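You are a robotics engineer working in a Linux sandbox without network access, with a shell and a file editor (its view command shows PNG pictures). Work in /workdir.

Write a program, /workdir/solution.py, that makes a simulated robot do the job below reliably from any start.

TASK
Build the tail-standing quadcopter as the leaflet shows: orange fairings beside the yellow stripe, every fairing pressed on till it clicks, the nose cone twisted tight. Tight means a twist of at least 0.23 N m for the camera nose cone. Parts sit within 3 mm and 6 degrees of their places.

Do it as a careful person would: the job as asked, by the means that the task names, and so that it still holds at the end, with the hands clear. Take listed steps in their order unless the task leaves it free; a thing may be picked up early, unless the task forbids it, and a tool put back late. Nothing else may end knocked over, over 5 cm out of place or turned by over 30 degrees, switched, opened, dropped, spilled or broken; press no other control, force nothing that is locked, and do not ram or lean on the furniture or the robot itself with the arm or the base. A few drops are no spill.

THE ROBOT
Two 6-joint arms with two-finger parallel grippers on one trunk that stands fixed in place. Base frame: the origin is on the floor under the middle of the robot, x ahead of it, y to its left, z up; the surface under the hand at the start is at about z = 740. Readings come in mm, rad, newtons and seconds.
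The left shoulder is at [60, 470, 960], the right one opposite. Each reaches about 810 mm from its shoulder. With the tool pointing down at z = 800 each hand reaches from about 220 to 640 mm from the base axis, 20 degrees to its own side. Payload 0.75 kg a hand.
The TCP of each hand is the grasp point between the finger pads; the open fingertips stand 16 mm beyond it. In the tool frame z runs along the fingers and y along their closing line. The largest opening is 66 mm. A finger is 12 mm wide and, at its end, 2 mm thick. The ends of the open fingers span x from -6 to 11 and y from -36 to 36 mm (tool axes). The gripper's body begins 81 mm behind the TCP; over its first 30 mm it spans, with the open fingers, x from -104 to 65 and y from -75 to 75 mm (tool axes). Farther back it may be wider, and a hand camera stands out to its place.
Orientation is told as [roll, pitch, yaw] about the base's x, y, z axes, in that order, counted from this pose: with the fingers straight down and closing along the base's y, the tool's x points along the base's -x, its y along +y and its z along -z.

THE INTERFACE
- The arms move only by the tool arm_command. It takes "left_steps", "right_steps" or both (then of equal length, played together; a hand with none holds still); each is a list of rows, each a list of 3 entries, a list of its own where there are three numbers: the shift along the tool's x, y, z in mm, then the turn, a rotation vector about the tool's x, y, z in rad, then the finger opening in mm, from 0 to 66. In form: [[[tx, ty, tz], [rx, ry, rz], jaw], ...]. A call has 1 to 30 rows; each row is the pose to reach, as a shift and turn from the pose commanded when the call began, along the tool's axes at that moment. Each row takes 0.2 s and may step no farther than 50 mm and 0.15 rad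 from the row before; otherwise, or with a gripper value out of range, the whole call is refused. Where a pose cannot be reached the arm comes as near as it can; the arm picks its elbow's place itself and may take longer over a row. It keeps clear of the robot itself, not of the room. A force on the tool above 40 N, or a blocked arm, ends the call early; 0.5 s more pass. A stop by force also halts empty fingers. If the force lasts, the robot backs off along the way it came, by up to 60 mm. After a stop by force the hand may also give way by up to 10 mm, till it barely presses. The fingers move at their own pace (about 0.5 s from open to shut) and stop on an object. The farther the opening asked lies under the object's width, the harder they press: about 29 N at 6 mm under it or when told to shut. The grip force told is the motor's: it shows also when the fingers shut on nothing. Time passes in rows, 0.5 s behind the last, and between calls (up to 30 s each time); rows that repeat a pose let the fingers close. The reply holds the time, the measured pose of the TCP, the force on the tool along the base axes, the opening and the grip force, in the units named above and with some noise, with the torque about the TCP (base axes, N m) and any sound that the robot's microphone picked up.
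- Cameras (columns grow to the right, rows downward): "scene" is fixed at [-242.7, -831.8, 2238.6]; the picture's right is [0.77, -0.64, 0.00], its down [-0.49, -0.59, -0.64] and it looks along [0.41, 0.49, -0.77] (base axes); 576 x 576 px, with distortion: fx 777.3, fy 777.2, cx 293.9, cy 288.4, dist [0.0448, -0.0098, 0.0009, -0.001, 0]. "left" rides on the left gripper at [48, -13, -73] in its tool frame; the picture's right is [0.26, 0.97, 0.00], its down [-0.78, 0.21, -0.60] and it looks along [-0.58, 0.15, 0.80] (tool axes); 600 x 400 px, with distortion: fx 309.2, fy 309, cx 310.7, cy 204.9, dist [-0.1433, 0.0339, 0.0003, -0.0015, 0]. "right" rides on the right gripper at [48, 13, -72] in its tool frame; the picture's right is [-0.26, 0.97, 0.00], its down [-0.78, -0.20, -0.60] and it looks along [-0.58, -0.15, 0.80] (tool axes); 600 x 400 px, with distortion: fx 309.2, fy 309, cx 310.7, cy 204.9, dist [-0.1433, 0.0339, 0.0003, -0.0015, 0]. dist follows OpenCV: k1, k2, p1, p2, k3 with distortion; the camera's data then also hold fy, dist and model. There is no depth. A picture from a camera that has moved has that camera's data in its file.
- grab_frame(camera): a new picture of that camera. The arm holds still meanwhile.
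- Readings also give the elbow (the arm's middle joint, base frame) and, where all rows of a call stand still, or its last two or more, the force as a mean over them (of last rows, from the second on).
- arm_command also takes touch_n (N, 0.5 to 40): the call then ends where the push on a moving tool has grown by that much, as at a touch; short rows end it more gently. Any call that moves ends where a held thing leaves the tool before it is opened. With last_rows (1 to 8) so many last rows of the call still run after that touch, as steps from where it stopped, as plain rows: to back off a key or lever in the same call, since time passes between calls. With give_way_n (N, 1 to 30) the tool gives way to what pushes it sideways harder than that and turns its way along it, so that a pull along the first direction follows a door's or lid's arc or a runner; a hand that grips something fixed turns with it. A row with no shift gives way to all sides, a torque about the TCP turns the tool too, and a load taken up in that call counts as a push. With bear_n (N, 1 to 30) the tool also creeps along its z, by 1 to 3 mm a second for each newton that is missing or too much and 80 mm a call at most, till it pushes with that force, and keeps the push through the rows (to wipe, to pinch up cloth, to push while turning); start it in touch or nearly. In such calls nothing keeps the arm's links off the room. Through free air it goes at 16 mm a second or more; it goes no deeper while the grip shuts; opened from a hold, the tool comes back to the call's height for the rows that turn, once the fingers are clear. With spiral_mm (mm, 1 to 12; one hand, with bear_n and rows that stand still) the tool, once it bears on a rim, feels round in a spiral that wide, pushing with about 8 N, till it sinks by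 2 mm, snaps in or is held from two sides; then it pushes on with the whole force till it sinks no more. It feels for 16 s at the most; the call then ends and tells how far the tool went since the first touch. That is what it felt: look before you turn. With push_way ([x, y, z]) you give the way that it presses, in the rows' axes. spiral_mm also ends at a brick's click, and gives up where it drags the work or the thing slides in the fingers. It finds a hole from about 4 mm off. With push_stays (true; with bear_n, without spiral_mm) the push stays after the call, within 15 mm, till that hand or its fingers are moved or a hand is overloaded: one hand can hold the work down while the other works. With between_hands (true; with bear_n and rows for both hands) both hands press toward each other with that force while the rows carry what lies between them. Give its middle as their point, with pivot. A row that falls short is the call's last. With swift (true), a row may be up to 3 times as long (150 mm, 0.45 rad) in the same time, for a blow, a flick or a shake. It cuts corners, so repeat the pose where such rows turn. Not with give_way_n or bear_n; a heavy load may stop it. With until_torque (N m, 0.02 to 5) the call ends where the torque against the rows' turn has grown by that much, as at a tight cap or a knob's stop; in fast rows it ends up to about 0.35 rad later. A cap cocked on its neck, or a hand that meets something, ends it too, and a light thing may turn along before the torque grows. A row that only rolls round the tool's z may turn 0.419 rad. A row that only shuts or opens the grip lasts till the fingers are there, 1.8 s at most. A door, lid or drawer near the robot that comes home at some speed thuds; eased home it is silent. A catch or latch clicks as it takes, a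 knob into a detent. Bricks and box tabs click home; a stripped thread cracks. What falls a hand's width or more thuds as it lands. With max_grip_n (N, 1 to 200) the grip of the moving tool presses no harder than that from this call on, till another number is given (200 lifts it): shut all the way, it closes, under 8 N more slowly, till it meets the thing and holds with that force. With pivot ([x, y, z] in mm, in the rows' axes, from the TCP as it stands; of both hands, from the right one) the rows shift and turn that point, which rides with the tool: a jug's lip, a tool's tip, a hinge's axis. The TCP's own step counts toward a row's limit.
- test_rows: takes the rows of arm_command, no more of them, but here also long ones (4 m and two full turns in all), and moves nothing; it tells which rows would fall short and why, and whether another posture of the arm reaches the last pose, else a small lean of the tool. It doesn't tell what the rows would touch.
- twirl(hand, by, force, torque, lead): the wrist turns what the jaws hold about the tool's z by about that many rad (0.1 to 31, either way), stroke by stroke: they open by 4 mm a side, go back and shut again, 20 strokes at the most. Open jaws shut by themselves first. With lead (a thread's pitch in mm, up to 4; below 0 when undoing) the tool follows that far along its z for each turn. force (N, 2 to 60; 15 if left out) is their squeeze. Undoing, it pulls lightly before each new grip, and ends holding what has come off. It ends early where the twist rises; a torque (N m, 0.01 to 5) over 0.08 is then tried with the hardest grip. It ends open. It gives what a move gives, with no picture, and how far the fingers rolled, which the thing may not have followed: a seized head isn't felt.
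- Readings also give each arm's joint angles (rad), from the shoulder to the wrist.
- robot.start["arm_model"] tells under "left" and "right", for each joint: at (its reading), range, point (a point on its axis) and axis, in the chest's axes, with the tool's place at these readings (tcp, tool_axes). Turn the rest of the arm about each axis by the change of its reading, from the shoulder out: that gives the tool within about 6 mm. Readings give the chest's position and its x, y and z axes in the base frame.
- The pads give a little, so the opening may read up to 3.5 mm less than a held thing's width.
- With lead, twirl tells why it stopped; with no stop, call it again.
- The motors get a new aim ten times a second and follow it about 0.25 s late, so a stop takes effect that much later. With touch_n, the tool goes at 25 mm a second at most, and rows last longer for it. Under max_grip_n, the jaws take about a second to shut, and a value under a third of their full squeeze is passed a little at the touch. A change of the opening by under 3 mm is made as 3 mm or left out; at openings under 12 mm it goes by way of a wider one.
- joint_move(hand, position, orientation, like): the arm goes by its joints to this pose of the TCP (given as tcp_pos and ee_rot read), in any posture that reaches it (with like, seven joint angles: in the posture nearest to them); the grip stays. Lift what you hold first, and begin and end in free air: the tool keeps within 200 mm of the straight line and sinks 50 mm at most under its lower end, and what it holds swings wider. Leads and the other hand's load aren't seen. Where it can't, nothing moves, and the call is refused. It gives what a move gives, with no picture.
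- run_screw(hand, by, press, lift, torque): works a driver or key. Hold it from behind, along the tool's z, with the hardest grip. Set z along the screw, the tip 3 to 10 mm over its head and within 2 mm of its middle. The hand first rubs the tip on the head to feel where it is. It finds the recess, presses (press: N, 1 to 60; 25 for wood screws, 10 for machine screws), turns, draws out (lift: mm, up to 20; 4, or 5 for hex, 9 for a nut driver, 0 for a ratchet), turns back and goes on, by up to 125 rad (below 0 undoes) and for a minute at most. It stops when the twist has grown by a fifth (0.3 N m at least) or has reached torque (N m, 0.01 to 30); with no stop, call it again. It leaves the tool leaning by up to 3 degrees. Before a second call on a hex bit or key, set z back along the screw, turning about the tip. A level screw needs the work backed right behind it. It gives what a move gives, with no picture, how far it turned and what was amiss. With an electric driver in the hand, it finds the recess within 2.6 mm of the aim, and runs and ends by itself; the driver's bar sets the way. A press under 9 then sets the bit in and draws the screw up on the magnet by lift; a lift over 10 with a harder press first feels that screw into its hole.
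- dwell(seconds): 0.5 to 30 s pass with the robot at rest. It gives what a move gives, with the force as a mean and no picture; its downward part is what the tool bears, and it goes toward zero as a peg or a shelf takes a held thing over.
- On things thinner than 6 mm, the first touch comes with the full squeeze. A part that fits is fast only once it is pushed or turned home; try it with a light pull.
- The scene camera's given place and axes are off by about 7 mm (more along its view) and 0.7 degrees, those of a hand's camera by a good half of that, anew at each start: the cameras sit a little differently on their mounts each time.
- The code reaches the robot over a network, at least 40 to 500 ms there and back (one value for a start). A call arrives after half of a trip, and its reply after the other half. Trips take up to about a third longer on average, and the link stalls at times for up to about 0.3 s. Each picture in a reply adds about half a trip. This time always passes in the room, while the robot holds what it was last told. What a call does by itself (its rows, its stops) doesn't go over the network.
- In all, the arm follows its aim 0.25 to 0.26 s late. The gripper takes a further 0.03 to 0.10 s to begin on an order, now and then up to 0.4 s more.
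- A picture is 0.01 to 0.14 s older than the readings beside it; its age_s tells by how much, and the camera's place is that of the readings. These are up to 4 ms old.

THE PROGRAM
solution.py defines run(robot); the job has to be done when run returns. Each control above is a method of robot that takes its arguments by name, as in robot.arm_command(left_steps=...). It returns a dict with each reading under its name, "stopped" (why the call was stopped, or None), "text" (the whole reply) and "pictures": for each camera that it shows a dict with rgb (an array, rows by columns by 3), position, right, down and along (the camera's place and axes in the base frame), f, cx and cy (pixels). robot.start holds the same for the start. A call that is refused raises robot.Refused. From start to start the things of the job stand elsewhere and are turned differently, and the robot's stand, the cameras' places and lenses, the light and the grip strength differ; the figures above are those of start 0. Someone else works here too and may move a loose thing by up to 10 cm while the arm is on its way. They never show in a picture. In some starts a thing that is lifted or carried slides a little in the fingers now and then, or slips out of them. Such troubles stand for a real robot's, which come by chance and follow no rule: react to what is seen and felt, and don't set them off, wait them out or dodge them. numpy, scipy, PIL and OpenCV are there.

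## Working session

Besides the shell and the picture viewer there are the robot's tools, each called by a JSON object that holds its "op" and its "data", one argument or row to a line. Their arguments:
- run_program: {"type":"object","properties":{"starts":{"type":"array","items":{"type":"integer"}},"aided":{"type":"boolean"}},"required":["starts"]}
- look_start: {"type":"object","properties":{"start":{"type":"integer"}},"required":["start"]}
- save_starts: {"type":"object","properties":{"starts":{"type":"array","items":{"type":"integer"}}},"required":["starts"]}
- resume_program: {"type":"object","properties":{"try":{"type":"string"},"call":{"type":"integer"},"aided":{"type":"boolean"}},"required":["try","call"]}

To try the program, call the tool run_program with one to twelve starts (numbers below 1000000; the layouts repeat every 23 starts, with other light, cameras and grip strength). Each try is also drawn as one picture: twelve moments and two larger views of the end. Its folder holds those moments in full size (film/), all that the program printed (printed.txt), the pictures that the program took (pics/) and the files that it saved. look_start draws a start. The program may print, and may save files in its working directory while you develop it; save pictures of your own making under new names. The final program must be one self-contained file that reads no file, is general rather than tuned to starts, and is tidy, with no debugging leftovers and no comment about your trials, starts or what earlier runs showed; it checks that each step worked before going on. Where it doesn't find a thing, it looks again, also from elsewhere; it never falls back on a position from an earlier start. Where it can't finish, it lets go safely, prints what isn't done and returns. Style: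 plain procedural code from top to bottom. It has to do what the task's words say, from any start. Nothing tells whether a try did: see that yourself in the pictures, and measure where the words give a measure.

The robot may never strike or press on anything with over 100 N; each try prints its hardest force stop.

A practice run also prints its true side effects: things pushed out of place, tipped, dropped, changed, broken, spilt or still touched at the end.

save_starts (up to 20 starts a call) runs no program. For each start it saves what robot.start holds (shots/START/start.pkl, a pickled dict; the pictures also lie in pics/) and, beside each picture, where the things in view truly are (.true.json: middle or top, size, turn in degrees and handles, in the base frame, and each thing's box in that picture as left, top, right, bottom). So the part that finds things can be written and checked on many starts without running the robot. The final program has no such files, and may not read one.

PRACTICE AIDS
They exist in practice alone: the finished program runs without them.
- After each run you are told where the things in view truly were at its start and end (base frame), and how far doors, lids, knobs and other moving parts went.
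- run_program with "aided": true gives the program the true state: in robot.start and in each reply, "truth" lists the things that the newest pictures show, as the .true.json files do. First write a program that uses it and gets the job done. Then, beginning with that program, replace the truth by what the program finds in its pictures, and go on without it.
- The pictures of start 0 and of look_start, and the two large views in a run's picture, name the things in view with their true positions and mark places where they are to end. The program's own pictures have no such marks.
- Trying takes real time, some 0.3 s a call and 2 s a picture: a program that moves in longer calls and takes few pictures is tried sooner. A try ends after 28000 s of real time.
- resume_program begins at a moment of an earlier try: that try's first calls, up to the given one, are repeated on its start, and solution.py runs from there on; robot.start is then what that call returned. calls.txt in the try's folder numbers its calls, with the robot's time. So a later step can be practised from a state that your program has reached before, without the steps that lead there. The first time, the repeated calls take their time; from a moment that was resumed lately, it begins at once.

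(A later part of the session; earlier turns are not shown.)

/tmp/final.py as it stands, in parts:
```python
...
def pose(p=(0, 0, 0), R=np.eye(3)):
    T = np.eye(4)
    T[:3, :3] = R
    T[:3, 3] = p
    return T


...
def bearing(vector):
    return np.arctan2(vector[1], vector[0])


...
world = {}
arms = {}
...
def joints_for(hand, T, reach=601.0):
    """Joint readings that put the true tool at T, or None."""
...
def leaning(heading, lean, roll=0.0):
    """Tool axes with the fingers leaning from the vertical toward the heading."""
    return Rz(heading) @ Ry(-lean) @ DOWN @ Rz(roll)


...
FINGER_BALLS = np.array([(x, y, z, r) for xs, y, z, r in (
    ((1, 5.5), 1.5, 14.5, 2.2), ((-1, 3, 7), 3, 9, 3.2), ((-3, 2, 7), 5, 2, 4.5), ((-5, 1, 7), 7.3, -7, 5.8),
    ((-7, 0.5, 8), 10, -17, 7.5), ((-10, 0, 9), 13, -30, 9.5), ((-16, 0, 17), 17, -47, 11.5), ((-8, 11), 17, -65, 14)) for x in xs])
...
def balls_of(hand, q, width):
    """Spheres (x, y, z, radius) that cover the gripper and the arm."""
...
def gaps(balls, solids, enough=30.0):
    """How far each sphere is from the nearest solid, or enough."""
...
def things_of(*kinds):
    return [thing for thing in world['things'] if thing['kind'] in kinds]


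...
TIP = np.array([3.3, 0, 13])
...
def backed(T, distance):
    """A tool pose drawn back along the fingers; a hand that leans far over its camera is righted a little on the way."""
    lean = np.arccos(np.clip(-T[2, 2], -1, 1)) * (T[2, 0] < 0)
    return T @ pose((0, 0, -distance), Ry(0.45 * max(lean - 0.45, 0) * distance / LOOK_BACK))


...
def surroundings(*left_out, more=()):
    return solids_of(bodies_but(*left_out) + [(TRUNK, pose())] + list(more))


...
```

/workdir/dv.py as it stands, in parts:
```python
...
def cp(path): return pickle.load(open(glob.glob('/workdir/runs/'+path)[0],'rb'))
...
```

View /workdir/v/a.png

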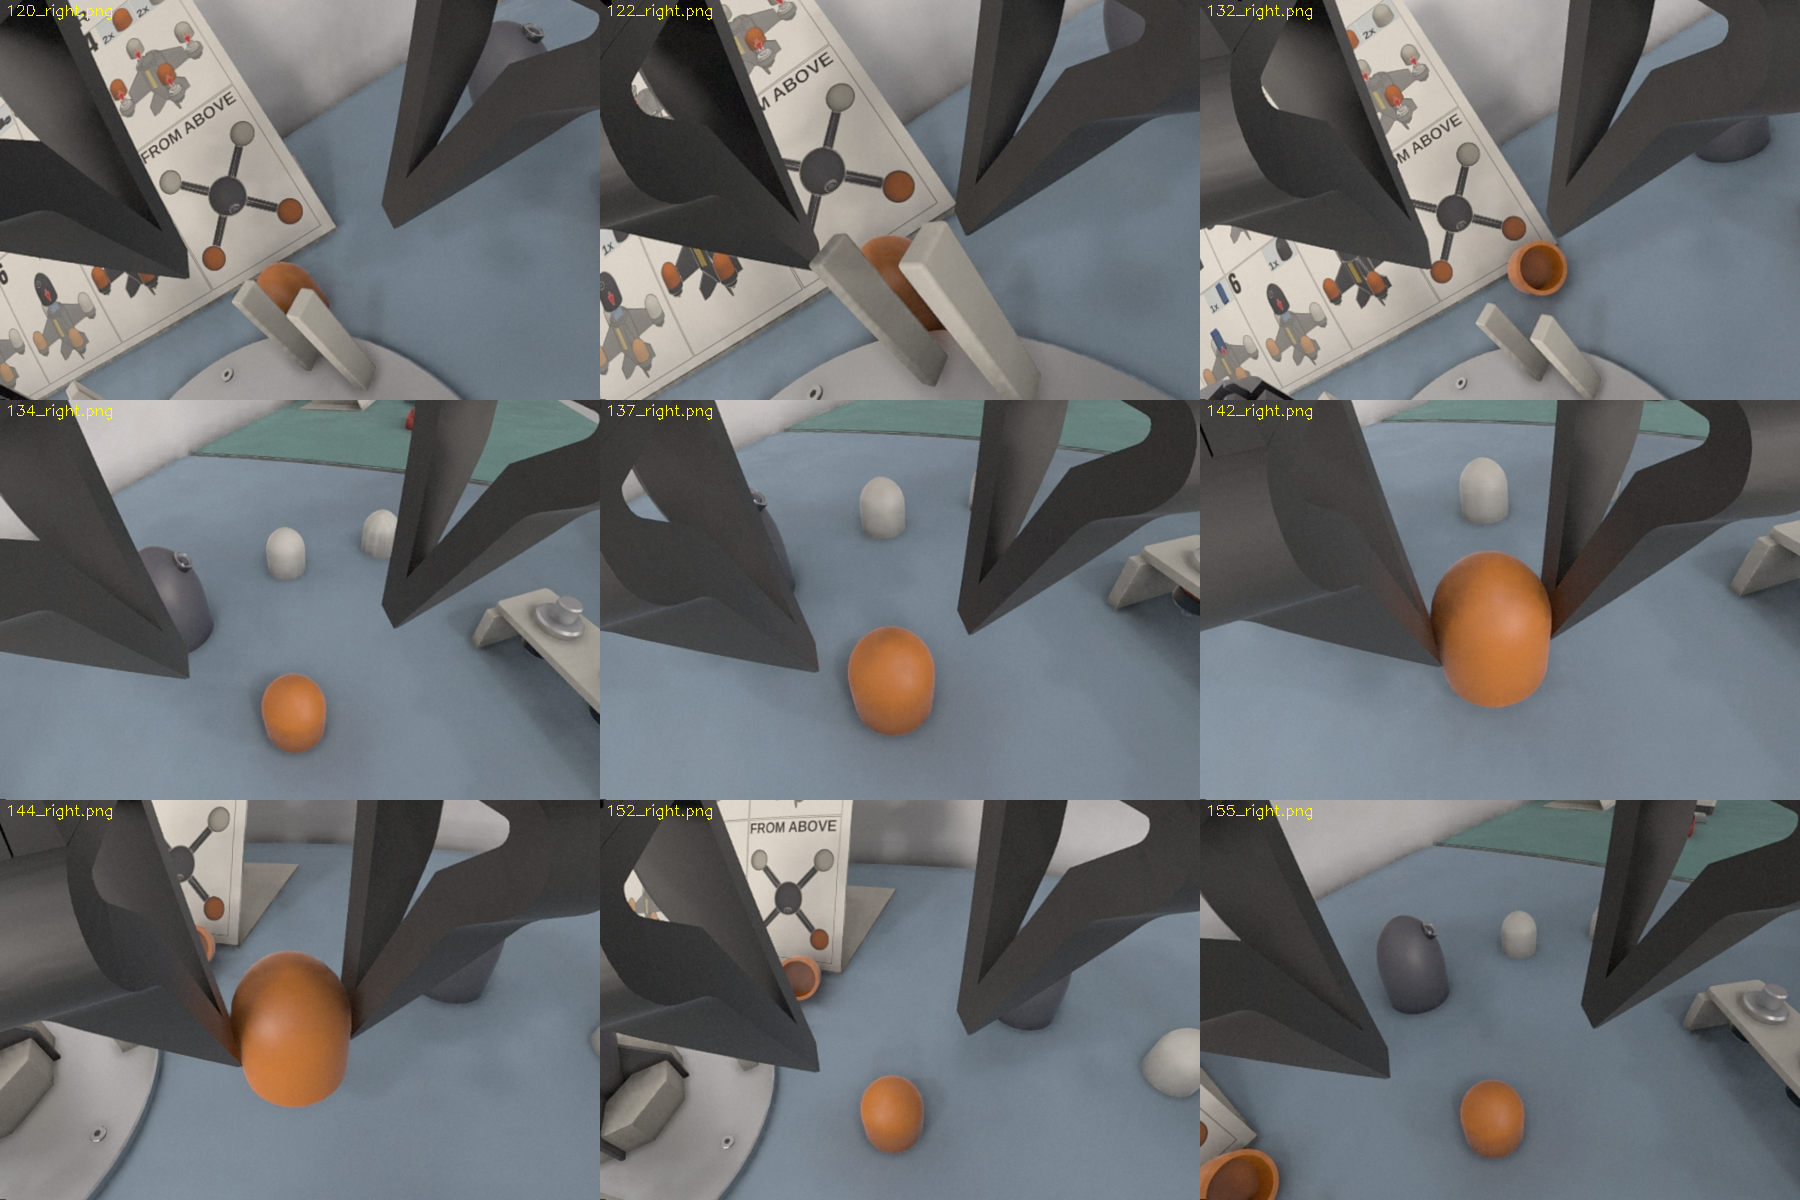

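```bash
cd /workdir; sed -n 108,122p runs/049_start245/calls.txt | tr '\n' '|'; echo; for r in runs/0[2-4]*; do s=${r##*start}; if [ $((s%23)) = 15 ] && [ -f $r/notes.txt ]; then echo "== $r $(head -1 $r/printed.txt | cut -c1-60)"; grep -A14 -E 'MOVE orange.*\[6[34][0-9].[0-9] -[45][0-9]' $r/notes.txt | grep -v -e recheck -e travel | cut -c1-110 | head -9; fi; done; cat src/parts.py
```

```text
108 258.6 s grab_frame|109 261.0 s arm_command|110 261.1 s grab_frame|111 263.3 s arm_command|112 266.0 s arm_command|113 267.6 s arm_command|114 269.4 s arm_command|115 269.5 s grab_frame|116 274.3 s arm_command|117 274.4 s grab_frame|118 276.1 s arm_command|119 277.8 s arm_command|120 279.5 s arm_command|121 280.5 s arm_command|122 282.3 s arm_command|
== runs/034_start84 undone ['orange in cap 2', 'battery in bay 0', 'cone in nose
89 MOVE orange right (table,570,-300,0,z1.0) 12.22 62.00 [642.0 -50.9 741.1]
91 replan orange [0.11 0.9 -0.5 -0.00 0.00 -0.00] inf
92 MOVE orange right (table,570,-300,0,z1.0) 12.41 56.00 [642.1 -50.0 740.6]
98 hover 1 [0.3 0.6 -0.3]
99 gripped orange right 0.00 24.10
103 gone orange [642.3 -50.2 740.7] 0.82
103 found right orange [679.6 0.5 741.3] [0.00 -0.00 1.0] 1.40 0.88
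103 MOVE wing right (slot,0) 1.96 45.00 [398.4 126.9 740.6]
== runs/036_start107 undone []
95 MOVE orange right (table,350,-60,0,z1.0) 11.87 39.00 [641.5 -50.6 740.9]
101 hover 1 [-0.9 1.0 -0.8]
102 gripped orange right 33.40 30.80
104 held orange [9.5 1.1 -4.5 -0.07 -0.7 -0.3] 0.74 30.16
107 held orange [0.4 0.9 -0.5 0.01 -0.03 -0.01] 0.67 39.08
107 not placeable
109 held orange [-0.21 0.5 -0.18 0.02 0.00 0.00] 0.73 43.06
116 gone orange [350.0 -61.3 740.9] 1.38
== runs/040_start153 The quadcopter is built.
90 MOVE orange right (table,350,-60,0,z1.0) 12.10 39.00 [641.6 -51.3 740.4]
98 hover 3 [-0.08 0.01 -0.08]
99 !! stopped in row 1 (right hand): the force on the tool passed its limit at 40 N (the readings are from aft
99 gripped orange right 33.50 27.70
102 held orange [-0.8 0.9 -0.6 0.01 0.03 0.01] 0.23 13.99
104 held orange [1.0 3.4 -0.9 0.06 -0.00 0.00] 0.59 43.00
111 MOVE wing right (slot,0) 1.83 45.00 [398.5 126.7 740.2]
== runs/046_start222 The quadcopter is built.
92 MOVE orange right (table,295,-60,0,z1.0) 10.45 42.00 [643.7 -48.9 738.8]
98 hover 1 [-0.9 -0.01 -0.9]
99 gripped orange right 36.00 28.70
101 held orange [24.4 -4.8 5.0 -0.13 -1.4 -0.6] 0.54 29.20
103 held orange [-17.8 -0.07 3.9 0.06 0.6 0.3] 0.42 27.06
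110 gone orange [295.0 -60.0 740.6] 1.32
110 found right orange [317.1 -73.3 774.3] [0.6 -0.3 -0.7] 1.70 0.98
== runs/047_start153 [529.35   2.24 740.72] [518.62   5.24 740.  ] 0.0 135.2 [('j


# ---------------------------------------------------------------- the parts, in mm

FUSELAGE_TOP, SHOULDER_RING, SLOT_FLOOR, BAY_FLOOR, RAIL_PLACE = 137.0, 131.0, 66.0, 81.0, 17.88
RING_PLACE, RING_HEIGHT, FLANGE_TOP, MOTOR_FOOT = 72.1, 11.9, 5.37, -22.4
STAND_HEIGHT, STAND_SEATS = 38.0, (-81, -27, 27, 81)
DIAGONALS = np.pi / 4 + np.arange(4) * np.pi / 2
LENS = pose((-19.9, 0, 62.35), Ry(-1.19))


def fuselage_shape():
    """The origin is on the table under its axis and the stripe faces -x."""
    shape = new_shape()
    add_hull(shape, [(26 * np.cos(a), 26 * np.sin(a), z) for a in np.arange(8) * np.pi / 4 for z in (6, 66)])
    add_lathe(shape, [(27.9, 66.2), (27.9, SHOULDER_RING)])
    add_lathe(shape, [(24.63, SHOULDER_RING), (24.63, FUSELAGE_TOP)])
    neck, head = 2.85, 5.89
    mouth, flank = np.sqrt(24.63 ** 2 - neck ** 2), np.sqrt(27.9 ** 2 - neck ** 2)
    half_slot = [(mouth, neck), (22.43, neck), (22.43, head), (17.6, head)]
    for angle in DIAGONALS:
        T = pose(R=Rz(angle))
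        add_lines(shape, [(x, y, FUSELAGE_TOP) for x, y in half_slot] + [(x, -y, FUSELAGE_TOP) for x, y in half_slot[::-1]], T, step=1.2)
        add_lines(shape, [(14.05, -14.05, FUSELAGE_TOP), (14.05, 14.05, FUSELAGE_TOP)], T)
        for side in (-1, 1):
            add_lines(shape, [(flank, neck * side, SHOULDER_RING), (flank, neck * side, SLOT_FLOOR + 1)], T)
        for radius, z in ((24.63, FUSELAGE_TOP), (27.9, SHOULDER_RING)):
            add_arc(shape, radius, z, T, np.arcsin(neck / radius), np.pi / 2 - np.arcsin(neck / radius))
    add_lines(shape, [(-27.44, y, z) for y, z in ((-6.44, 71.1), (6.44, 71.1), (6.44, 126.6), (-6.44, 126.6))], closed=True)
    return shape


def jig_shape():
    """The fuselage with the plate and the posts around it."""
    shape = fuselage_shape()
    add_arc(shape, 106.95, 6.1, step=4)
    add_hull(shape, [(106 * np.cos(a), 106 * np.sin(a), z) for a in np.arange(20) * np.pi / 10 for z in (0, 6)])
    for angle in DIAGONALS:
        for side in (-1, 1):
            add_box(shape, (84.23, 95.67), sorted((13.04 * side, 18.52 * side)), (6.1, 65.5), pose(R=Rz(angle)), 2.5, foot=False)
        add_arc(shape, 1.48, 8.1, pose(Rz(angle - np.pi / 4) @ [91.85, 0, 0]))
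    return shape


def wing_shape():
    """The origin is under the back of the rail and x runs toward the ring."""
    shape = new_shape()
    head, neck, height = 5.58, 2.63, 64.0
    half_rail = [(10.63, neck), (4.26, neck), (4.26, head), (0, head)]
    add_lines(shape, [(x, y, height) for x, y in half_rail] + [(x, -y, height) for x, y in half_rail[::-1]], step=1.2)
    for x, y in itertools.product((0, 4.26), (-head, head)):
        add_lines(shape, [(x, y, 4), (x, y, height)])
    toe = [(x, y, 0) for x in (0.85, 3.4) for y in (-3.35, 3.35)]
    add_lines(shape, [(0, -head, 4), toe[0], toe[1], (0, head, 4)], step=1.2)
    add_hull(shape, toe + list(itertools.product((0, 4.26), (-head, head), (4, height))))
    add_hull(shape, list(itertools.product((4.26, 10.63), (-neck, neck), (0, height))))
    a = np.arange(128) * np.pi / 64
    up, across = np.cos(a), np.sin(a) * (1 - 0.06 * np.cos(a) + 0.46 * np.cos(a) ** 2)
    root = np.c_[10.63 + 0 * a, 6.41 * across, 32.2 * (1 + up)]
    tip = np.c_[53.82 + 0 * a, 6.0 * across, 17.3 * (1 + up)]
    add_loft(shape, root, tip)
    add_lines(shape, root[::2], closed=True, step=9)
    add_lines(shape, tip[::3], closed=True, step=9)
    T = pose((RING_PLACE, 0, 0))
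    add_lathe(shape, [(17.48, 0), (17.48, RING_HEIGHT)], T)
    for radius, z in ((17.48, 0), (17.48, RING_HEIGHT), (11.77, RING_HEIGHT)):
        add_arc(shape, radius, z, T)
    return shape


def bullet_shape(radius, bore, shoulder, height):
    shape = new_shape()
    a = np.linspace(0, np.pi / 2, 14)[:-1]
    add_lathe(shape, [(radius, 0)] + list(zip(radius * np.cos(a) ** 1.1, shoulder + (height - shoulder) * np.sin(a))) + [(0.01, height)])
    add_arc(shape, radius, 0)
    add_arc(shape, bore, 0)
    return shape


def cone_shape():
    """The lens looks toward -x."""
    shape = bullet_shape(27.7, 25.1, 30.7, 76.1)
    add_arc(shape, 7.72, 0, LENS)
    add_arc(shape, 4.73, 0, LENS)
    add_lathe(shape, [(7.72, -4), (7.72, 0)], LENS)
    return shape


def battery_shape():
    shape = new_shape()
    add_box(shape, (-13.65, 13.65), (-13.65, 13.65), (0, 73.6))
    add_lines(shape, [(-13.65, -13.65, 6.2), (13.65, -13.65, 6.2), (13.65, 13.65, 6.2), (-13.65, 13.65, 6.2)], closed=True)
    return shape


def motor_shape():
    """The origin is in the plane on which the flange rests."""
    shape = new_shape()
    add_lathe(shape, [(14.2, 0), (14.2, 4.57), (13.4, FLANGE_TOP)])
    add_lathe(shape, [(6.98, FLANGE_TOP), (6.98, 17.0), (6.18, 17.8)])
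    for radius, z in ((14.2, 0), (14.2, 4.57), (6.98, FLANGE_TOP), (6.98, 17.0)):
        add_arc(shape, radius, z)
    add_lathe(shape, [(11.0, MOTOR_FOOT), (11.0, 0)])
    add_lathe(shape, [(2.5, -31), (2.5, MOTOR_FOOT)])
    add_arc(shape, 11.0, MOTOR_FOOT)
    add_arc(shape, 11.0, -14.06)
    return shape


def stand_shape():
    shape = new_shape()
    add_box(shape, (-109.8, 109.8), (-23.9, 23.9), (33, STAND_HEIGHT), step=3)
    for ends in ((-109.6, -102), (102, 109.6)):
        add_box(shape, ends, (-30, 30), (0, 33), step=3)
    return shape


def leaflet_shape():
    """The origin is under the middle of the sheet's lower edge, and the sheet leans back toward x."""
    shape = new_shape()
    sheet = [(0, -210, 1), (0, 210, 1), (139, 210, 264), (139, -210, 264)]
    add_lines(shape, sheet, closed=True, step=6)
    add_hull(shape, sheet + [(x + 4, y, z - 1) for x, y, z in sheet])
    add_hull(shape, [(x, y, z) for y in (-150, 150) for x, z in ((6, 0), (193, 0), (100, 175))])
    return shape


FUSELAGE, JIG, WING = fuselage_shape(), jig_shape(), wing_shape()
FAIRING, CONE, BATTERY, MOTOR = bullet_shape(17.55, 14.7, 19.7, 42.0), cone_shape(), battery_shape(), motor_shape()
STAND, LEAFLET = stand_shape(), leaflet_shape()
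```

```bash
cd /workdir; cat > t45.py <<'E'
from dv import *
n,(w,a)=cp('046_start222/cp_92.pkl'); world.update(w); arms.update(a)
print('jig',world['jig'][:3,3]); 
for t in world['things']:
    if t['kind'] not in ('wing','motor'): print(t['kind'],t['T'][:3,3],np.degrees(bearing(t['T'][:3,0])).round())
th=min(things_of('orange'),key=lambda t:np.linalg.norm(t['T'][:2,3]-[640,-50]))
solids=surroundings(th); T=th['T']; nf=2*len(FINGER_BALLS)
rows=[]
for z,lean,head,roll in itertools.product((12,16,20,24),range(30,70,4),range(0,100,5),(-20,-10,0,10,20)):
    R=leaning(D(head),D(lean),D(roll)); tool=pose(T[:3,3]+[0,0,z]-R@TIP,R)
    q=joints_for('right',tool,603)
    if q is None: continue
    def room(q,op):
        b=balls_of('right',q,op); g=np.minimum(gaps(b,solids),b[:,2]-b[:,3]-world['jig'][2,3]); return g[:nf].min(),g[nf:].min()
    r=np.array([room(q,40),room(q,33.6)]).min(0)
    back=[joints_for('right',backed(tool,d),603) for d in (15,30,55,95)]
    if any(b is None for b in back): continue
    rb=np.array([room(b,40) for b in back]).min(0)
    rows.append((min(r[0],rb[0],r[1]/2,rb[1]/2),z,lean,head,roll,*r,*rb,np.degrees(np.arcsin(R[2,1])),q[1],q[2]))
rows.sort(reverse=True)
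for roll in (0,10,20):
    print('roll',roll)
    for r in [r for r in rows if abs(r[4])==roll][:8]: print('%.1f z%d lean%d head%d roll%d  f%.1f p%.1f  back f%.1f p%.1f tilt %.0f q %.2f %.2f'%r)
E
python3 t45.py
```

```text
  File "/workdir/t45.py", line 2, in <module>
    n,(w,a)=cp('046_start222/cp_92.pkl'); world.update(w); arms.update(a)
            ~~^^^^^^^^^^^^^^^^^^^^^^^^^^
  File "/workdir/dv.py", line 18, in cp
    def cp(path): return pickle.load(open(glob.glob('/workdir/runs/'+path)[0],'rb'))
                                          ~~~~~~~~~~~~~~~~~~~~~~~~~~~~~~~~^^^
IndexError: list index out of range
```

```bash
cd /workdir; ls; wc -l src/*.py; cat src/plan.py
```

```text
__pycache__
c1.py
calib.py
conef.pkl
cones.pkl
cr.py
crop.py
dev.py
dv.py
ed.py
edit1.py
edit10.py
edit11.py
edit12.py
edit13.py
edit14.py
edit15.py
edit16.py
edit17.py
edit18.py
edit19.py
edit2.py
edit20.py
edit3.py
edit4.py
edit5.py
edit6.py
edit7.py
edit8.py
edit9.py
fin.py
final_049.py
fitdims.py
g1.py
g2.py
g3.py
g4.py
h1.py
jig.pkl
jig2.pkl
jl.py
jq.py
k1.pkl
k1.py
k1.txt
k2.py
k3.py
k4.py
k5.pkl
k5.py
k6.py
lint.py
m1.py
m2.py
m3.py
m4.py
m5.py
m6.py
m7.py
masks0.pkl
mem.py
memlog.txt
mk.sh
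mont.py
nt.sh
ov.py
p1.py
p1a.txt
p1all.txt
p1b.txt
p2.py
p3.py
p4.py
p5.py
p6.py
p7.py
pics
pm.py
q1.py
q10.py
q11.py
q12.py
q13.py
q14.py
q15.py
q16.py
q17.py
q18.py
q19.py
q2.py
q20.py
q21.py
q22.py
q23.py
q24.py
q25.py
q26.py
q27.py
q28.py
q29.py
q3.py
q30.py
q31.py
q32.py
q4.py
q5.py
q6.py
q7.py
q8.py
q9.py
r1.py
r2.py
r3.py
r4.py
r5.pkl
r5.py
runs
s1.py
s2.py
s3.py
s4.py
s5.py
shots
sl.py
solution.py
src
src_025
src_026
src_034
src_036
src_043
src_045
src_048
start0
t1.py
t2.py
t3.py
t30.py
t31.py
t4.py
t40.py
t41.py
t42.py
t43.py
t44.py
t45.py
t5.py
t6.py
t7.py
t7b.py
t_ed.py
tr.py
v
v1.py
v2.py
v3.py
v4.py
v5.py
w1.py
w2.py
   267 src/arm.py
    84 src/arm0.py
    97 src/calib.py
    74 src/dbg.py
    13 src/e1.py
    21 src/e10.py
    30 src/e11.py
    28 src/e12.py
    29 src/e13.py
    27 src/e14.py
    21 src/e15.py
    43 src/e16.py
    18 src/e17.py
    20 src/e18.py
    25 src/e19.py
    40 src/e2.py
    39 src/e20.py
     5 src/e21.py
     9 src/e22.py
     8 src/e23.py
    36 src/e3.py
    18 src/e30.py
    39 src/e31.py
    36 src/e32.py
     9 src/e4.py
    36 src/e40.py
    38 src/e41.py
     8 src/e42.py
    21 src/e44.py
     6 src/e47.py
    54 src/e8.py
    52 src/e9.py
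   264 src/find.py
    11 src/full.py
    73 src/hand.py
    14 src/head.py
   130 src/parts.py
   381 src/plan.py
   595 src/task.py
   365 src/vision.py
   381 src/watch.py
    37 src/x_base.py
    41 src/x_exp.py
    56 src/x_kin.py
  3599 total


# ---------------------------------------------------------------- where parts go, and how a hand gets them there

TIP = np.array([3.3, 0, 13])
LOOK_BACK = 95.0
# By how many mm the room that is wanted around the hand is cut down, step by step, where there is no other way.
SLACKS = (0.0, 1.2, 2.4, 4.0)
LEANS, WING_LEANS = (12, 24, 33, 40, 46, 51, 56, 62, 68), (0, 10, 20, 30, 38, 45, 51, 56, 61, 66)
RIGHTING_LEANS, SHIFTING_LEANS = (44, 50, 56, 62), (75, 90, 105, 120, 135)


def pinch(point, headings, leans, width, openings, cost=0.0, use='standing', short=0.0, rolls=None):
    """Grasps with the fingertips at a point of a part, or short of it; T is the tool's pose in the part's frame.

    width is what the jaws then read, and openings are the roomy and the tight one to come with.
    A grasp is of use for a 'standing' or a 'lying' part, or is a 'makeshift' that only gets a standing one into the open."""
    angles = itertools.product(headings, np.radians(leans), np.radians(rolls or ((0, 180) if use == 'lying' else (0,))))
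    return [dict(T=pose(point - R @ (TIP + [0, 0, short]), R), point=np.array(point, float), width=width, openings=openings,
                 cost=cost, use=use) for R in itertools.starmap(leaning, angles)]


CONE_HEADINGS = np.arange(24) * np.pi / 12
FAIRING_GRASPS = (pinch((0, 0, 14), [0], LEANS, 33.6, (48, 41)) + pinch((0, 0, 23), [0], LEANS, 33.6, (48, 41), 1)
                  + pinch((0, 0, 24), [0, np.pi / 48], range(33, 46, 3), 33.6, (46, 40), 3, 'makeshift', rolls=(-35, -25, 25, 35))
                  + pinch((0, 0, 15), [0], RIGHTING_LEANS + SHIFTING_LEANS, 33.6, (52, 44), use='lying'))
GRASPS = dict(
    wing=(pinch((24, 0, 26), [0, np.pi], WING_LEANS, 11.4, (32, 21)) + pinch((20, 0, 37), [0, np.pi], WING_LEANS, 11.4, (32, 21), 0.4)
          + pinch((26.9, 3, 24), [-QUARTER_TURN], RIGHTING_LEANS + (75, 90), 52.5, (66, 62), use='lying')
          + pinch((26.9, -3, 24), [QUARTER_TURN], RIGHTING_LEANS + (75, 90), 52.5, (66, 62), use='lying')),
    motor=(pinch((0, 0, 13), [0], LEANS, 12.3, (24, 20))
           + pinch((0, 0, 13), [0], RIGHTING_LEANS + (68,), 12.3, (36, 24), use='lying', rolls=(0,))
           + pinch((0, 0, 13), [0], RIGHTING_LEANS, 12.3, (36, 24), 6, 'lying', rolls=(180,))
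           + pinch((0, 0, -11), [0], SHIFTING_LEANS, 20.5, (42, 32), use='lying')),
    orange=FAIRING_GRASPS,
    white=FAIRING_GRASPS,
    battery=(pinch((0, 0, 58), [0], LEANS, 26.8, (46, 39)) + pinch((0, 0, 66), [0], LEANS, 26.8, (46, 39), 1)
             + pinch((0, 0, 58), [-0.3, 0.3], LEANS, 26.8, (46, 39), 3, 'makeshift')
             + pinch((0, 0, 66), [-0.3, 0.3], LEANS, 26.8, (46, 39), 4, 'makeshift')
             + pinch((0, 0, 45), [0], RIGHTING_LEANS + SHIFTING_LEANS, 26.8, (46, 39), use='lying')),
    cone=(pinch((0, 0, 22), CONE_HEADINGS, LEANS, 54.5, (66, 62)) + pinch((0, 0, 33), CONE_HEADINGS, LEANS, 54.5, (66, 62), 1)
          + pinch((0, 0, 43), CONE_HEADINGS, LEANS, 53.5, (66, 62), 3, 'makeshift')
          + pinch((0, 0, 43), CONE_HEADINGS, LEANS[-4:], 52.0, (66, 62), 5, 'makeshift', short=7)
          + pinch((0, 0, 26), [np.pi], RIGHTING_LEANS + (68,) + SHIFTING_LEANS, 54.5, (66, 62), use='lying')))
# The point of each part that leads into its seat.
FEET = dict(dict.fromkeys(GRASPS, (0, 0, 0)), wing=(2.1, 0, 0), motor=(0, 0, MOTOR_FOOT))
# For each sort of seat, in mm above a part's place there: where its foot meets the rim, how far down it must
# come to be surely in, and how far down it must be led before it may be let go.
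SEATS = dict(slot=(71, 58, 50), ring=(22.4, 18, 13), stand=(22.4, 18, 10), cap=(FLANGE_TOP, 2.8, 0), bay=(56, 52, 25), nose=(6, 4.4, 3),
             table=(0, 0, 0))
# And the height at which it may be moved sideways over the seat and what stands up from that.
CLEAR_HEIGHTS = dict(slot=83, ring=40, stand=40, cap=27, bay=68, nose=34, table=15)
BEARERS = dict(ring='slot', cap='ring')


def table_seat(T):
    return 'table', tuple(T.flat)


def seat_pose(seat):
    """Where a part ends in a seat."""
    sort, k = seat
    if sort == 'table':
        return np.reshape(k, (4, 4))
    if sort == 'stand':
        return bearer_of(seat)['T'] @ pose((STAND_SEATS[k], 0, STAND_HEIGHT))
    if sort == 'ring':
        return levelled(bearer_of(seat)['T'] @ pose((RING_PLACE, 0, RING_HEIGHT)))
    if sort == 'cap':
        return levelled(bearer_of(seat)['T'])
    if sort == 'slot':
        return world['fuselage'] @ pose(R=Rz(DIAGONALS[k])) @ pose((RAIL_PLACE, 0, SLOT_FLOOR))
    if sort == 'bay':
        return world['fuselage'] @ pose((0, 0, BAY_FLOOR), Rz(DIAGONALS[0]))
    return world['fuselage'] @ pose((0, 0, SHOULDER_RING), Rz(QUARTER_TURN))


def steps():
    """The leaflet's steps as (kind, seat); within each step the seats far from the robot come first."""
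    far_first = sorted(range(4), key=lambda k: -(Rz(world['stripe'] + DIAGONALS[k])[:2, 0] @ [1, 0.1]))
    return ([('wing', ('slot', k)) for k in far_first] + [('motor', ('ring', k)) for k in far_first]
            + [('orange' if np.cos(DIAGONALS[k]) < 0 else 'white', ('cap', k)) for k in far_first]
            + [('battery', ('bay', 0)), ('cone', ('nose', 0))])


def bearer_of(seat):
    """The thing that a seat is part of, unless that is the fuselage or the table."""
    if seat[0] == 'stand':
        return next(iter(things_of('stand')), None)
    return thing_at(BEARERS[seat[0]], seat[1]) if seat[0] in BEARERS else None


def seat_exists(seat):
    return bearer_of(seat) is not None or seat[0] not in ('stand', *BEARERS)


def vacant_seats(kind):
    """The seats for a kind of part that exist by now and are empty."""
    seats = [('stand', k) for k in range(4) if kind == 'motor']
    seats += [seat for part, seat in steps() if part == kind] if world['ready'] else []
    return [seat for seat in seats if seat_exists(seat) and not thing_at(*seat)]


def holds_for(kind, use, leans=None):
    """Holds (hand, number of the grasp) of one use, if wanted only those that lean within a range of degrees."""
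    low, high = leans or (0, 180)
    return [(hand, number) for hand in HANDS for number, grasp in enumerate(GRASPS[kind])
            if grasp['use'] == use and low - 1 < np.degrees(np.arccos(-grasp['T'][2, 2])) < high + 1]


def backed(T, distance):
    """A tool pose drawn back along the fingers; a hand that leans far over its camera is righted a little on the way."""
    lean = np.arccos(np.clip(-T[2, 2], -1, 1)) * (T[2, 0] < 0)
    return T @ pose((0, 0, -distance), Ry(0.45 * max(lean - 0.45, 0) * distance / LOOK_BACK))


def strain(q):
    """How awkward a posture is: nearly stretched, with a straight wrist, or much twisted."""
    beyond = np.maximum([0.75 - q[2], 0.55 - q[4], q[4] - 1.9, abs(q[3]) - 1.1, abs(q[5]) - 1.5], 0)
    return ((beyond / [0.22, 0.22, 0.2, 1.0, 1.0]) ** 2).sum()


def crowding(hand, q, opening, solids, slack=0.0):
    """How tight the room around the hand is; endless where it might touch."""
    balls = balls_of(hand, q, opening)
    over_table = balls[:, 2] - balls[:, 3] - world['jig'][2, 3] + 0.2 * MARGINS
    room = (np.minimum(gaps(balls, solids), over_table) + slack + world['slack']) / MARGINS
    fingers = 2 * len(FINGER_BALLS)
    lack = np.maximum([1 - room[:fingers].min(), 1 - room[fingers:].min()], 0)
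    return np.inf if lack.max() > 0.75 else 4 * (lack ** 2).sum()


def station_cost(hand, tool, rise, opening, width, solids, limit=np.inf, slack=0.0):
    """The cost of opening and shutting the fingers at a tool pose that the hand reaches along them or from rise mm above."""
    reach = 602.0 + 0.7 * min(slack + world['slack'], 2)
    q = joints_for(hand, tool, reach)
    over = None if q is None else joints_for(hand, raised(tool, rise), reach + 0.5)
    if over is None:
        return np.inf
    cost = max(strain(q), strain(over)) + 0.7 * (1 + tool[2, 2]) + 6 * tool[2, 1] ** 2
    if cost < limit:
        cost += max(crowding(hand, q, jaws, solids, slack) for jaws in (opening, width))
    for distance in (25, 55, LOOK_BACK):
        q = joints_for(hand, backed(tool, distance), reach) if cost < limit else None
        if q is None:
            return np.inf
        cost += 0.3 * crowding(hand, q, opening, solids, slack)
    return cost


def pressing_cost(hand, tool):
    """The shoulder needs travel to spare if the hand is to press down from a pose."""
    q = joints_for(hand, tool, 604.0)
    return np.inf if q is None else (max(q[1] - JOINT_HIGH[1] + 0.065, 0) / 0.03) ** 2


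def best_station(hand, kind, T, grasp, rise, solids, tight, slack=0.0):
    """The best way to have a part at T in this grasp: its cost, the turn of the part about its axis, and the jaws' opening."""
    pressed = KINDS[kind]['shape'] is FAIRING and T[2, 3] > world['jig'][2, 3] + 40
    spins = np.arange(0, FULL - 0.01, KINDS[kind]['period'] or np.pi / (48 if pressed else 24))
    tools = T @ np.array([pose(R=Rz(spin)) for spin in spins]) @ grasp['T']
    spans = np.linalg.norm(tools[:, :3, 3] - HAND_LENGTH * tools[:, :3, 2] - arms[hand]['shoulder'], axis=1)
    best = np.inf, 0.0, 66
    for k in np.argsort(spans):
        if spans[k] < 620 and tools[k, 2, 2] < -0.3 and abs(tools[k, 2, 1]) < 0.42:
            for opening, extra in zip(grasp['openings'], np.add((0, tight), pressing_cost(hand, tools[k]) if pressed else 0)):
                if extra < best[0]:
                    cost = station_cost(hand, tools[k], rise, opening, grasp['width'], solids, best[0] - extra, slack)
                    best = min(best, (cost + extra, spins[k], opening))
    return best


def stations(kind, T, rise, holds, solids, tight=1.0):
    """The best station for each of the holds that will do for a part at T."""
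    found = {}
    for hand, number in holds:
        if np.linalg.norm(T[:3, 3] - arms[hand]['shoulder']) < 850:
            cost, spin, opening = best_station(hand, kind, T, GRASPS[kind][number], rise + 10, solids, tight)
            if cost < np.inf:
                found[hand, number] = cost + GRASPS[kind][number]['cost'], spin, opening
    return found


def placings(kind, seat, holds, solids, tight=1.0):
    """The stations for letting a part go in a seat."""
    free = SEATS[seat[0]][2]
    return stations(kind, raised(seat_pose(seat), free), CLEAR_HEIGHTS[seat[0]] - 10 - free, holds, solids, tight)


def depth_of(thing):
    """How far a part must rise to be out of its seat."""
    return max(SEATS[thing['seat'][0]][0] - gap(thing['T'], seat_pose(thing['seat']))[2], 0) if thing['seat'] else 0


def least_cost(options):
    return min(options.values(), default=(np.inf,))[0]


def surroundings(*left_out, more=()):
    return solids_of(bodies_but(*left_out) + [(TRUNK, pose())] + list(more))


def pickings(thing, solids):
    """The stations for picking a part up; holds that failed on it cost more."""
    kind, found = thing['kind'], {}
    for use in ('lying',) if is_lying(thing['T']) else ('standing', 'makeshift'):
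        if least_cost(found) > 3:
            found.update(stations(kind, thing['T'], depth_of(thing), holds_for(kind, use), solids))
    return {hold: (cost + 0.5 * len(thing['misses']) + thing['misses'].count(hold), *rest) for hold, (cost, *rest) in found.items()}


def stopovers(kind, rest, solids):
    """Free seats in which a part may wait, upright or in another rest, each with a cost for nearness to other things."""
    if kind == 'motor' and rest is None:
        return [(seat, 0.0) for seat in vacant_seats(kind)]
    period = KINDS[kind]['period'] if rest is None else FULL
    found = []
    for x, y in itertools.product(range(295, 600, 55), range(-480, 481, 60)):
        for yaw in np.arange(0, period - 0.01, np.pi / 6) if period else [0.0]:
            T = pose((x, y, world['jig'][2, 3]), Rz(yaw)) @ (pose() if rest is None else rest)
            room = gaps(balls_in(KINDS[kind]['shape'], T), solids, 70.0).min()
            if room > 22:
                found.append((table_seat(T), ((70 - room) / 45) ** 2))
    return found


def cheapest(options, count):
    """The cheapest few holds of each hand."""
    ranked = sorted(options, key=options.get)
    return [hold for hand in HANDS for hold in [hold for hold in ranked if hold[0] == hand][:count]]


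def move_of(cost, thing, hold, station, seat):
    grasp = GRASPS[thing['kind']][hold[1]]
    grasp = dict(grasp, T=pose(R=Rz(station[1])) @ grasp['T'])
    return dict(cost=cost, thing=thing, hold=hold, hand=hold[0], grasp=grasp, opening=station[2], seat=seat)


def cheapest_move(moves):
    return min(filter(None, moves), key=lambda move: move['cost'], default=None)


def plan_stopover(thing, picking, onward, rest=None, future=()):
    """The best move to a stopover from which one of the onward holds, each with its further cost, can take the part."""
    kind, solids, later = thing['kind'], surroundings(thing), surroundings(thing, more=future)
    first, best = cheapest(picking, 4), None
    for stop, nearness in sorted(stopovers(kind, rest, later) if picking else [], key=lambda entry: entry[1]):
        limit = best['cost'] - 0.1 - least_cost(picking) - nearness if best else np.inf
        holds = [hold for hold in onward if onward[hold] < limit]
        taking = stations(kind, seat_pose(stop), SEATS[stop[0]][0], holds, later)
        further = min((cost + onward[hold] for hold, (cost, _, _) in taking.items()), default=np.inf)
        if further < limit and np.abs(gap(seat_pose(stop), thing['T']) / [20, 20, 20, 0.2, 0.2, 0.2]).max() > 1:
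            putting = placings(kind, stop, first, solids)
            best = cheapest_move([best] + [move_of(picking[hold][0] + cost + nearness + further, thing, hold, picking[hold], stop)
                                           for hold, (cost, _, _) in putting.items()])
    return best


def plan_move(things, seat, placing):
    """The next move that brings one of the standing things toward the seat: straight there, or to a stopover first."""
    picks = [(thing, pickings(thing, surroundings(thing))) for thing in things]
    best = cheapest_move(move_of(station[0] + placing[hold][0], thing, hold, station, seat)
                         for thing, picking in picks for hold, station in picking.items() if hold in placing)
    thing, picking = min(picks, key=lambda pick: least_cost(pick[1]))
    if least_cost(picking) + least_cost(placing) + 2.5 < (best['cost'] if best else np.inf):
        detour = plan_stopover(thing, picking, {hold: placing[hold][0] + 2.5 for hold in cheapest(placing, 3)})
        best = cheapest_move([best, detour and detour['seat'] != seat and detour])
    return best


def finished_shapes():
    """The wings and fairings as they will stand on the fuselage."""
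    wings = [seat_pose(('slot', k)) for k in range(4)]
    return [(WING, T) for T in wings] + [(FAIRING, T @ pose((RING_PLACE, 0, RING_HEIGHT))) for T in wings]


def loose_parts():
    return [thing for thing in things_of(*GRASPS) if thing['seat'] is None]


def plan_opening(thing, picking):
    """A move that stands a part up in the open or, if it lies awkwardly for that, lays it down better."""
    kind, future = thing['kind'], finished_shapes()
    easy = [hold for hold in holds_for(kind, 'standing', (30, 33)) if GRASPS[kind][hold[1]]['cost'] == 0]
    easy = dict.fromkeys(easy[::len(easy) // 8 + 1], 0.0)
    if not is_lying(thing['T']):
        return plan_stopover(thing, picking, easy, None, future)
    righting = holds_for(kind, 'lying', (0, 68))
    move = plan_stopover(thing, {hold: picking[hold] for hold in righting if hold in picking}, easy, None, future)
    if move is None or move['cost'] > 7:
        flattest = max(KINDS[kind]['rests'], key=lambda rest: rest[2, :2] @ thing['T'][2, :2] - abs(rest[2, 2]))
        onward = dict.fromkeys(holds_for(kind, 'lying', (56, 56)), 4.0)
        move = cheapest_move([move, plan_stopover(thing, picking, onward, flattest, future)])
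    return move


def plan_clearing(thing):
    """A move that sets a part in the open or, where no hand gets at it, the neighbour that is most in the way."""
    picking = pickings(thing, surroundings(thing))
    moves = [plan_opening(thing, picking)]
    if moves[0] is None or least_cost(picking) > 4:
        neighbours = [near for near in loose_parts() if near is not thing and np.linalg.norm((near['T'] - thing['T'])[:3, 3]) < 170]
        gains = [(least_cost(pickings(thing, surroundings(thing, near))), np.linalg.norm((near['T'] - thing['T'])[:3, 3]), k)
                 for k, near in enumerate(neighbours)]
        for cost, _, k in sorted(gains):
            if moves[0] is None or cost < least_cost(picking) - 2:
                move = plan_opening(neighbours[k], pickings(neighbours[k], surroundings(neighbours[k])))
                if move:
                    return move
    return moves[0]


def shut_in_part():
    """A part that can hardly be picked up once the wings stand on the fuselage, the one that is easiest now."""
    costs = []
    for thing in loose_parts():
        if thing['kind'] != 'wing':
            later = least_cost(pickings(thing, surroundings(thing, more=finished_shapes())))
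            now = least_cost(pickings(thing, surroundings(thing))) if later > 2.5 else later
            if later == np.inf or later > now + 1.5:
                costs.append((now, thing))
    return min(costs, key=lambda entry: entry[0], default=(0, None))[1]


# ---------------------------------------------------------------- travelling

def moving_balls(hand, q):
    """Spheres for the arm and for what it holds."""
    arm = arms[hand]
    balls = balls_of(hand, q, max(arm['jaw'], arm['width']))
    held = arm['held']
    return np.vstack([balls, balls_in(KINDS[held['kind']]['shape'], tool_at(hand, q) @ held['grip'])]) if held else balls


def ascent(hand, q, floor):
    """Joint vectors that lead up from q till the hand and its load are above the floor."""
    balls, T = moving_balls(hand, q), tool_at(hand, q)
    height = floor - (balls[:, 2] - balls[:, 3]).min()
    return straight(hand, T, within_reach(hand, raised(T, height), 600.0), 25.0) if height > 3 else []


def travel(hand, goal):
    """Go up, across and down to a joint vector, no higher than is needed to pass over everything."""
    arm, table = arms[hand], world['jig'][2, 3]
    solids = surroundings(arm['held'])
    apart = balls_of(other(hand), arms[other(hand)]['q'], 66)
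    best = 0.0, None
    for floor in (100, 165, 220, 290):
        up, down = ascent(hand, arm['q'], table + floor), ascent(hand, goal, table + floor)
        if up is None or down is None:
            continue
        first, last = ([arm['q']] + up)[-1], ([goal] + down)[-1]
        across = np.linspace(first, last, int(np.abs(last - first).max() / 0.04) + 2)
        room = min([30.0] + [5 * gaps(moving_balls(hand, q), solids).min() for q in up + down])
        for k, q in enumerate(across):
            balls = moving_balls(hand, q)
            spare = min(gaps(balls, solids).min(), (balls[:, 2] - balls[:, 3]).min() - table - 70,
                        (cdist(balls[:, :3], apart[:, :3]) - balls[:, 3:] - apart[:, 3]).min())
            room = min(room, spare * (2 if k in (0, len(across) - 1) else 1))
        if room > best[0]:
            best = room, up + [first, last] + down[::-1] + [goal]
        if room > 20:
            break
    note('travel', floor, best[0])
    return best[1] is not None and drive(hand, best[1], 35.0 if arm['held'] else 45.0)


def rest_posture(hand, eye):
    """A posture beside the table in which the arm hides least of it from the eye."""
    rays = unit(table_grid(50) - eye)

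    def shade(q):
        balls = balls_of(hand, q, 66)
        return (np.linalg.norm(np.cross(rays[:, None], balls[:, :3] - eye), axis=2) < balls[:, 3] + 15).any(1).sum() + abs(q[0])

    side = np.sign(arms[hand]['shoulder'][1])
    return min((np.array([side * swing, tilt, 2.15, 0, 1.3, 0]) for swing in (0.3, 0.6, 0.9, 1.2) for tilt in (-0.75, -0.45)), key=shade)


def park(hand):
    return np.abs(arms[hand]['q'] - arms[hand]['rest']).max() < 0.1 or travel(hand, arms[hand]['rest'])
```

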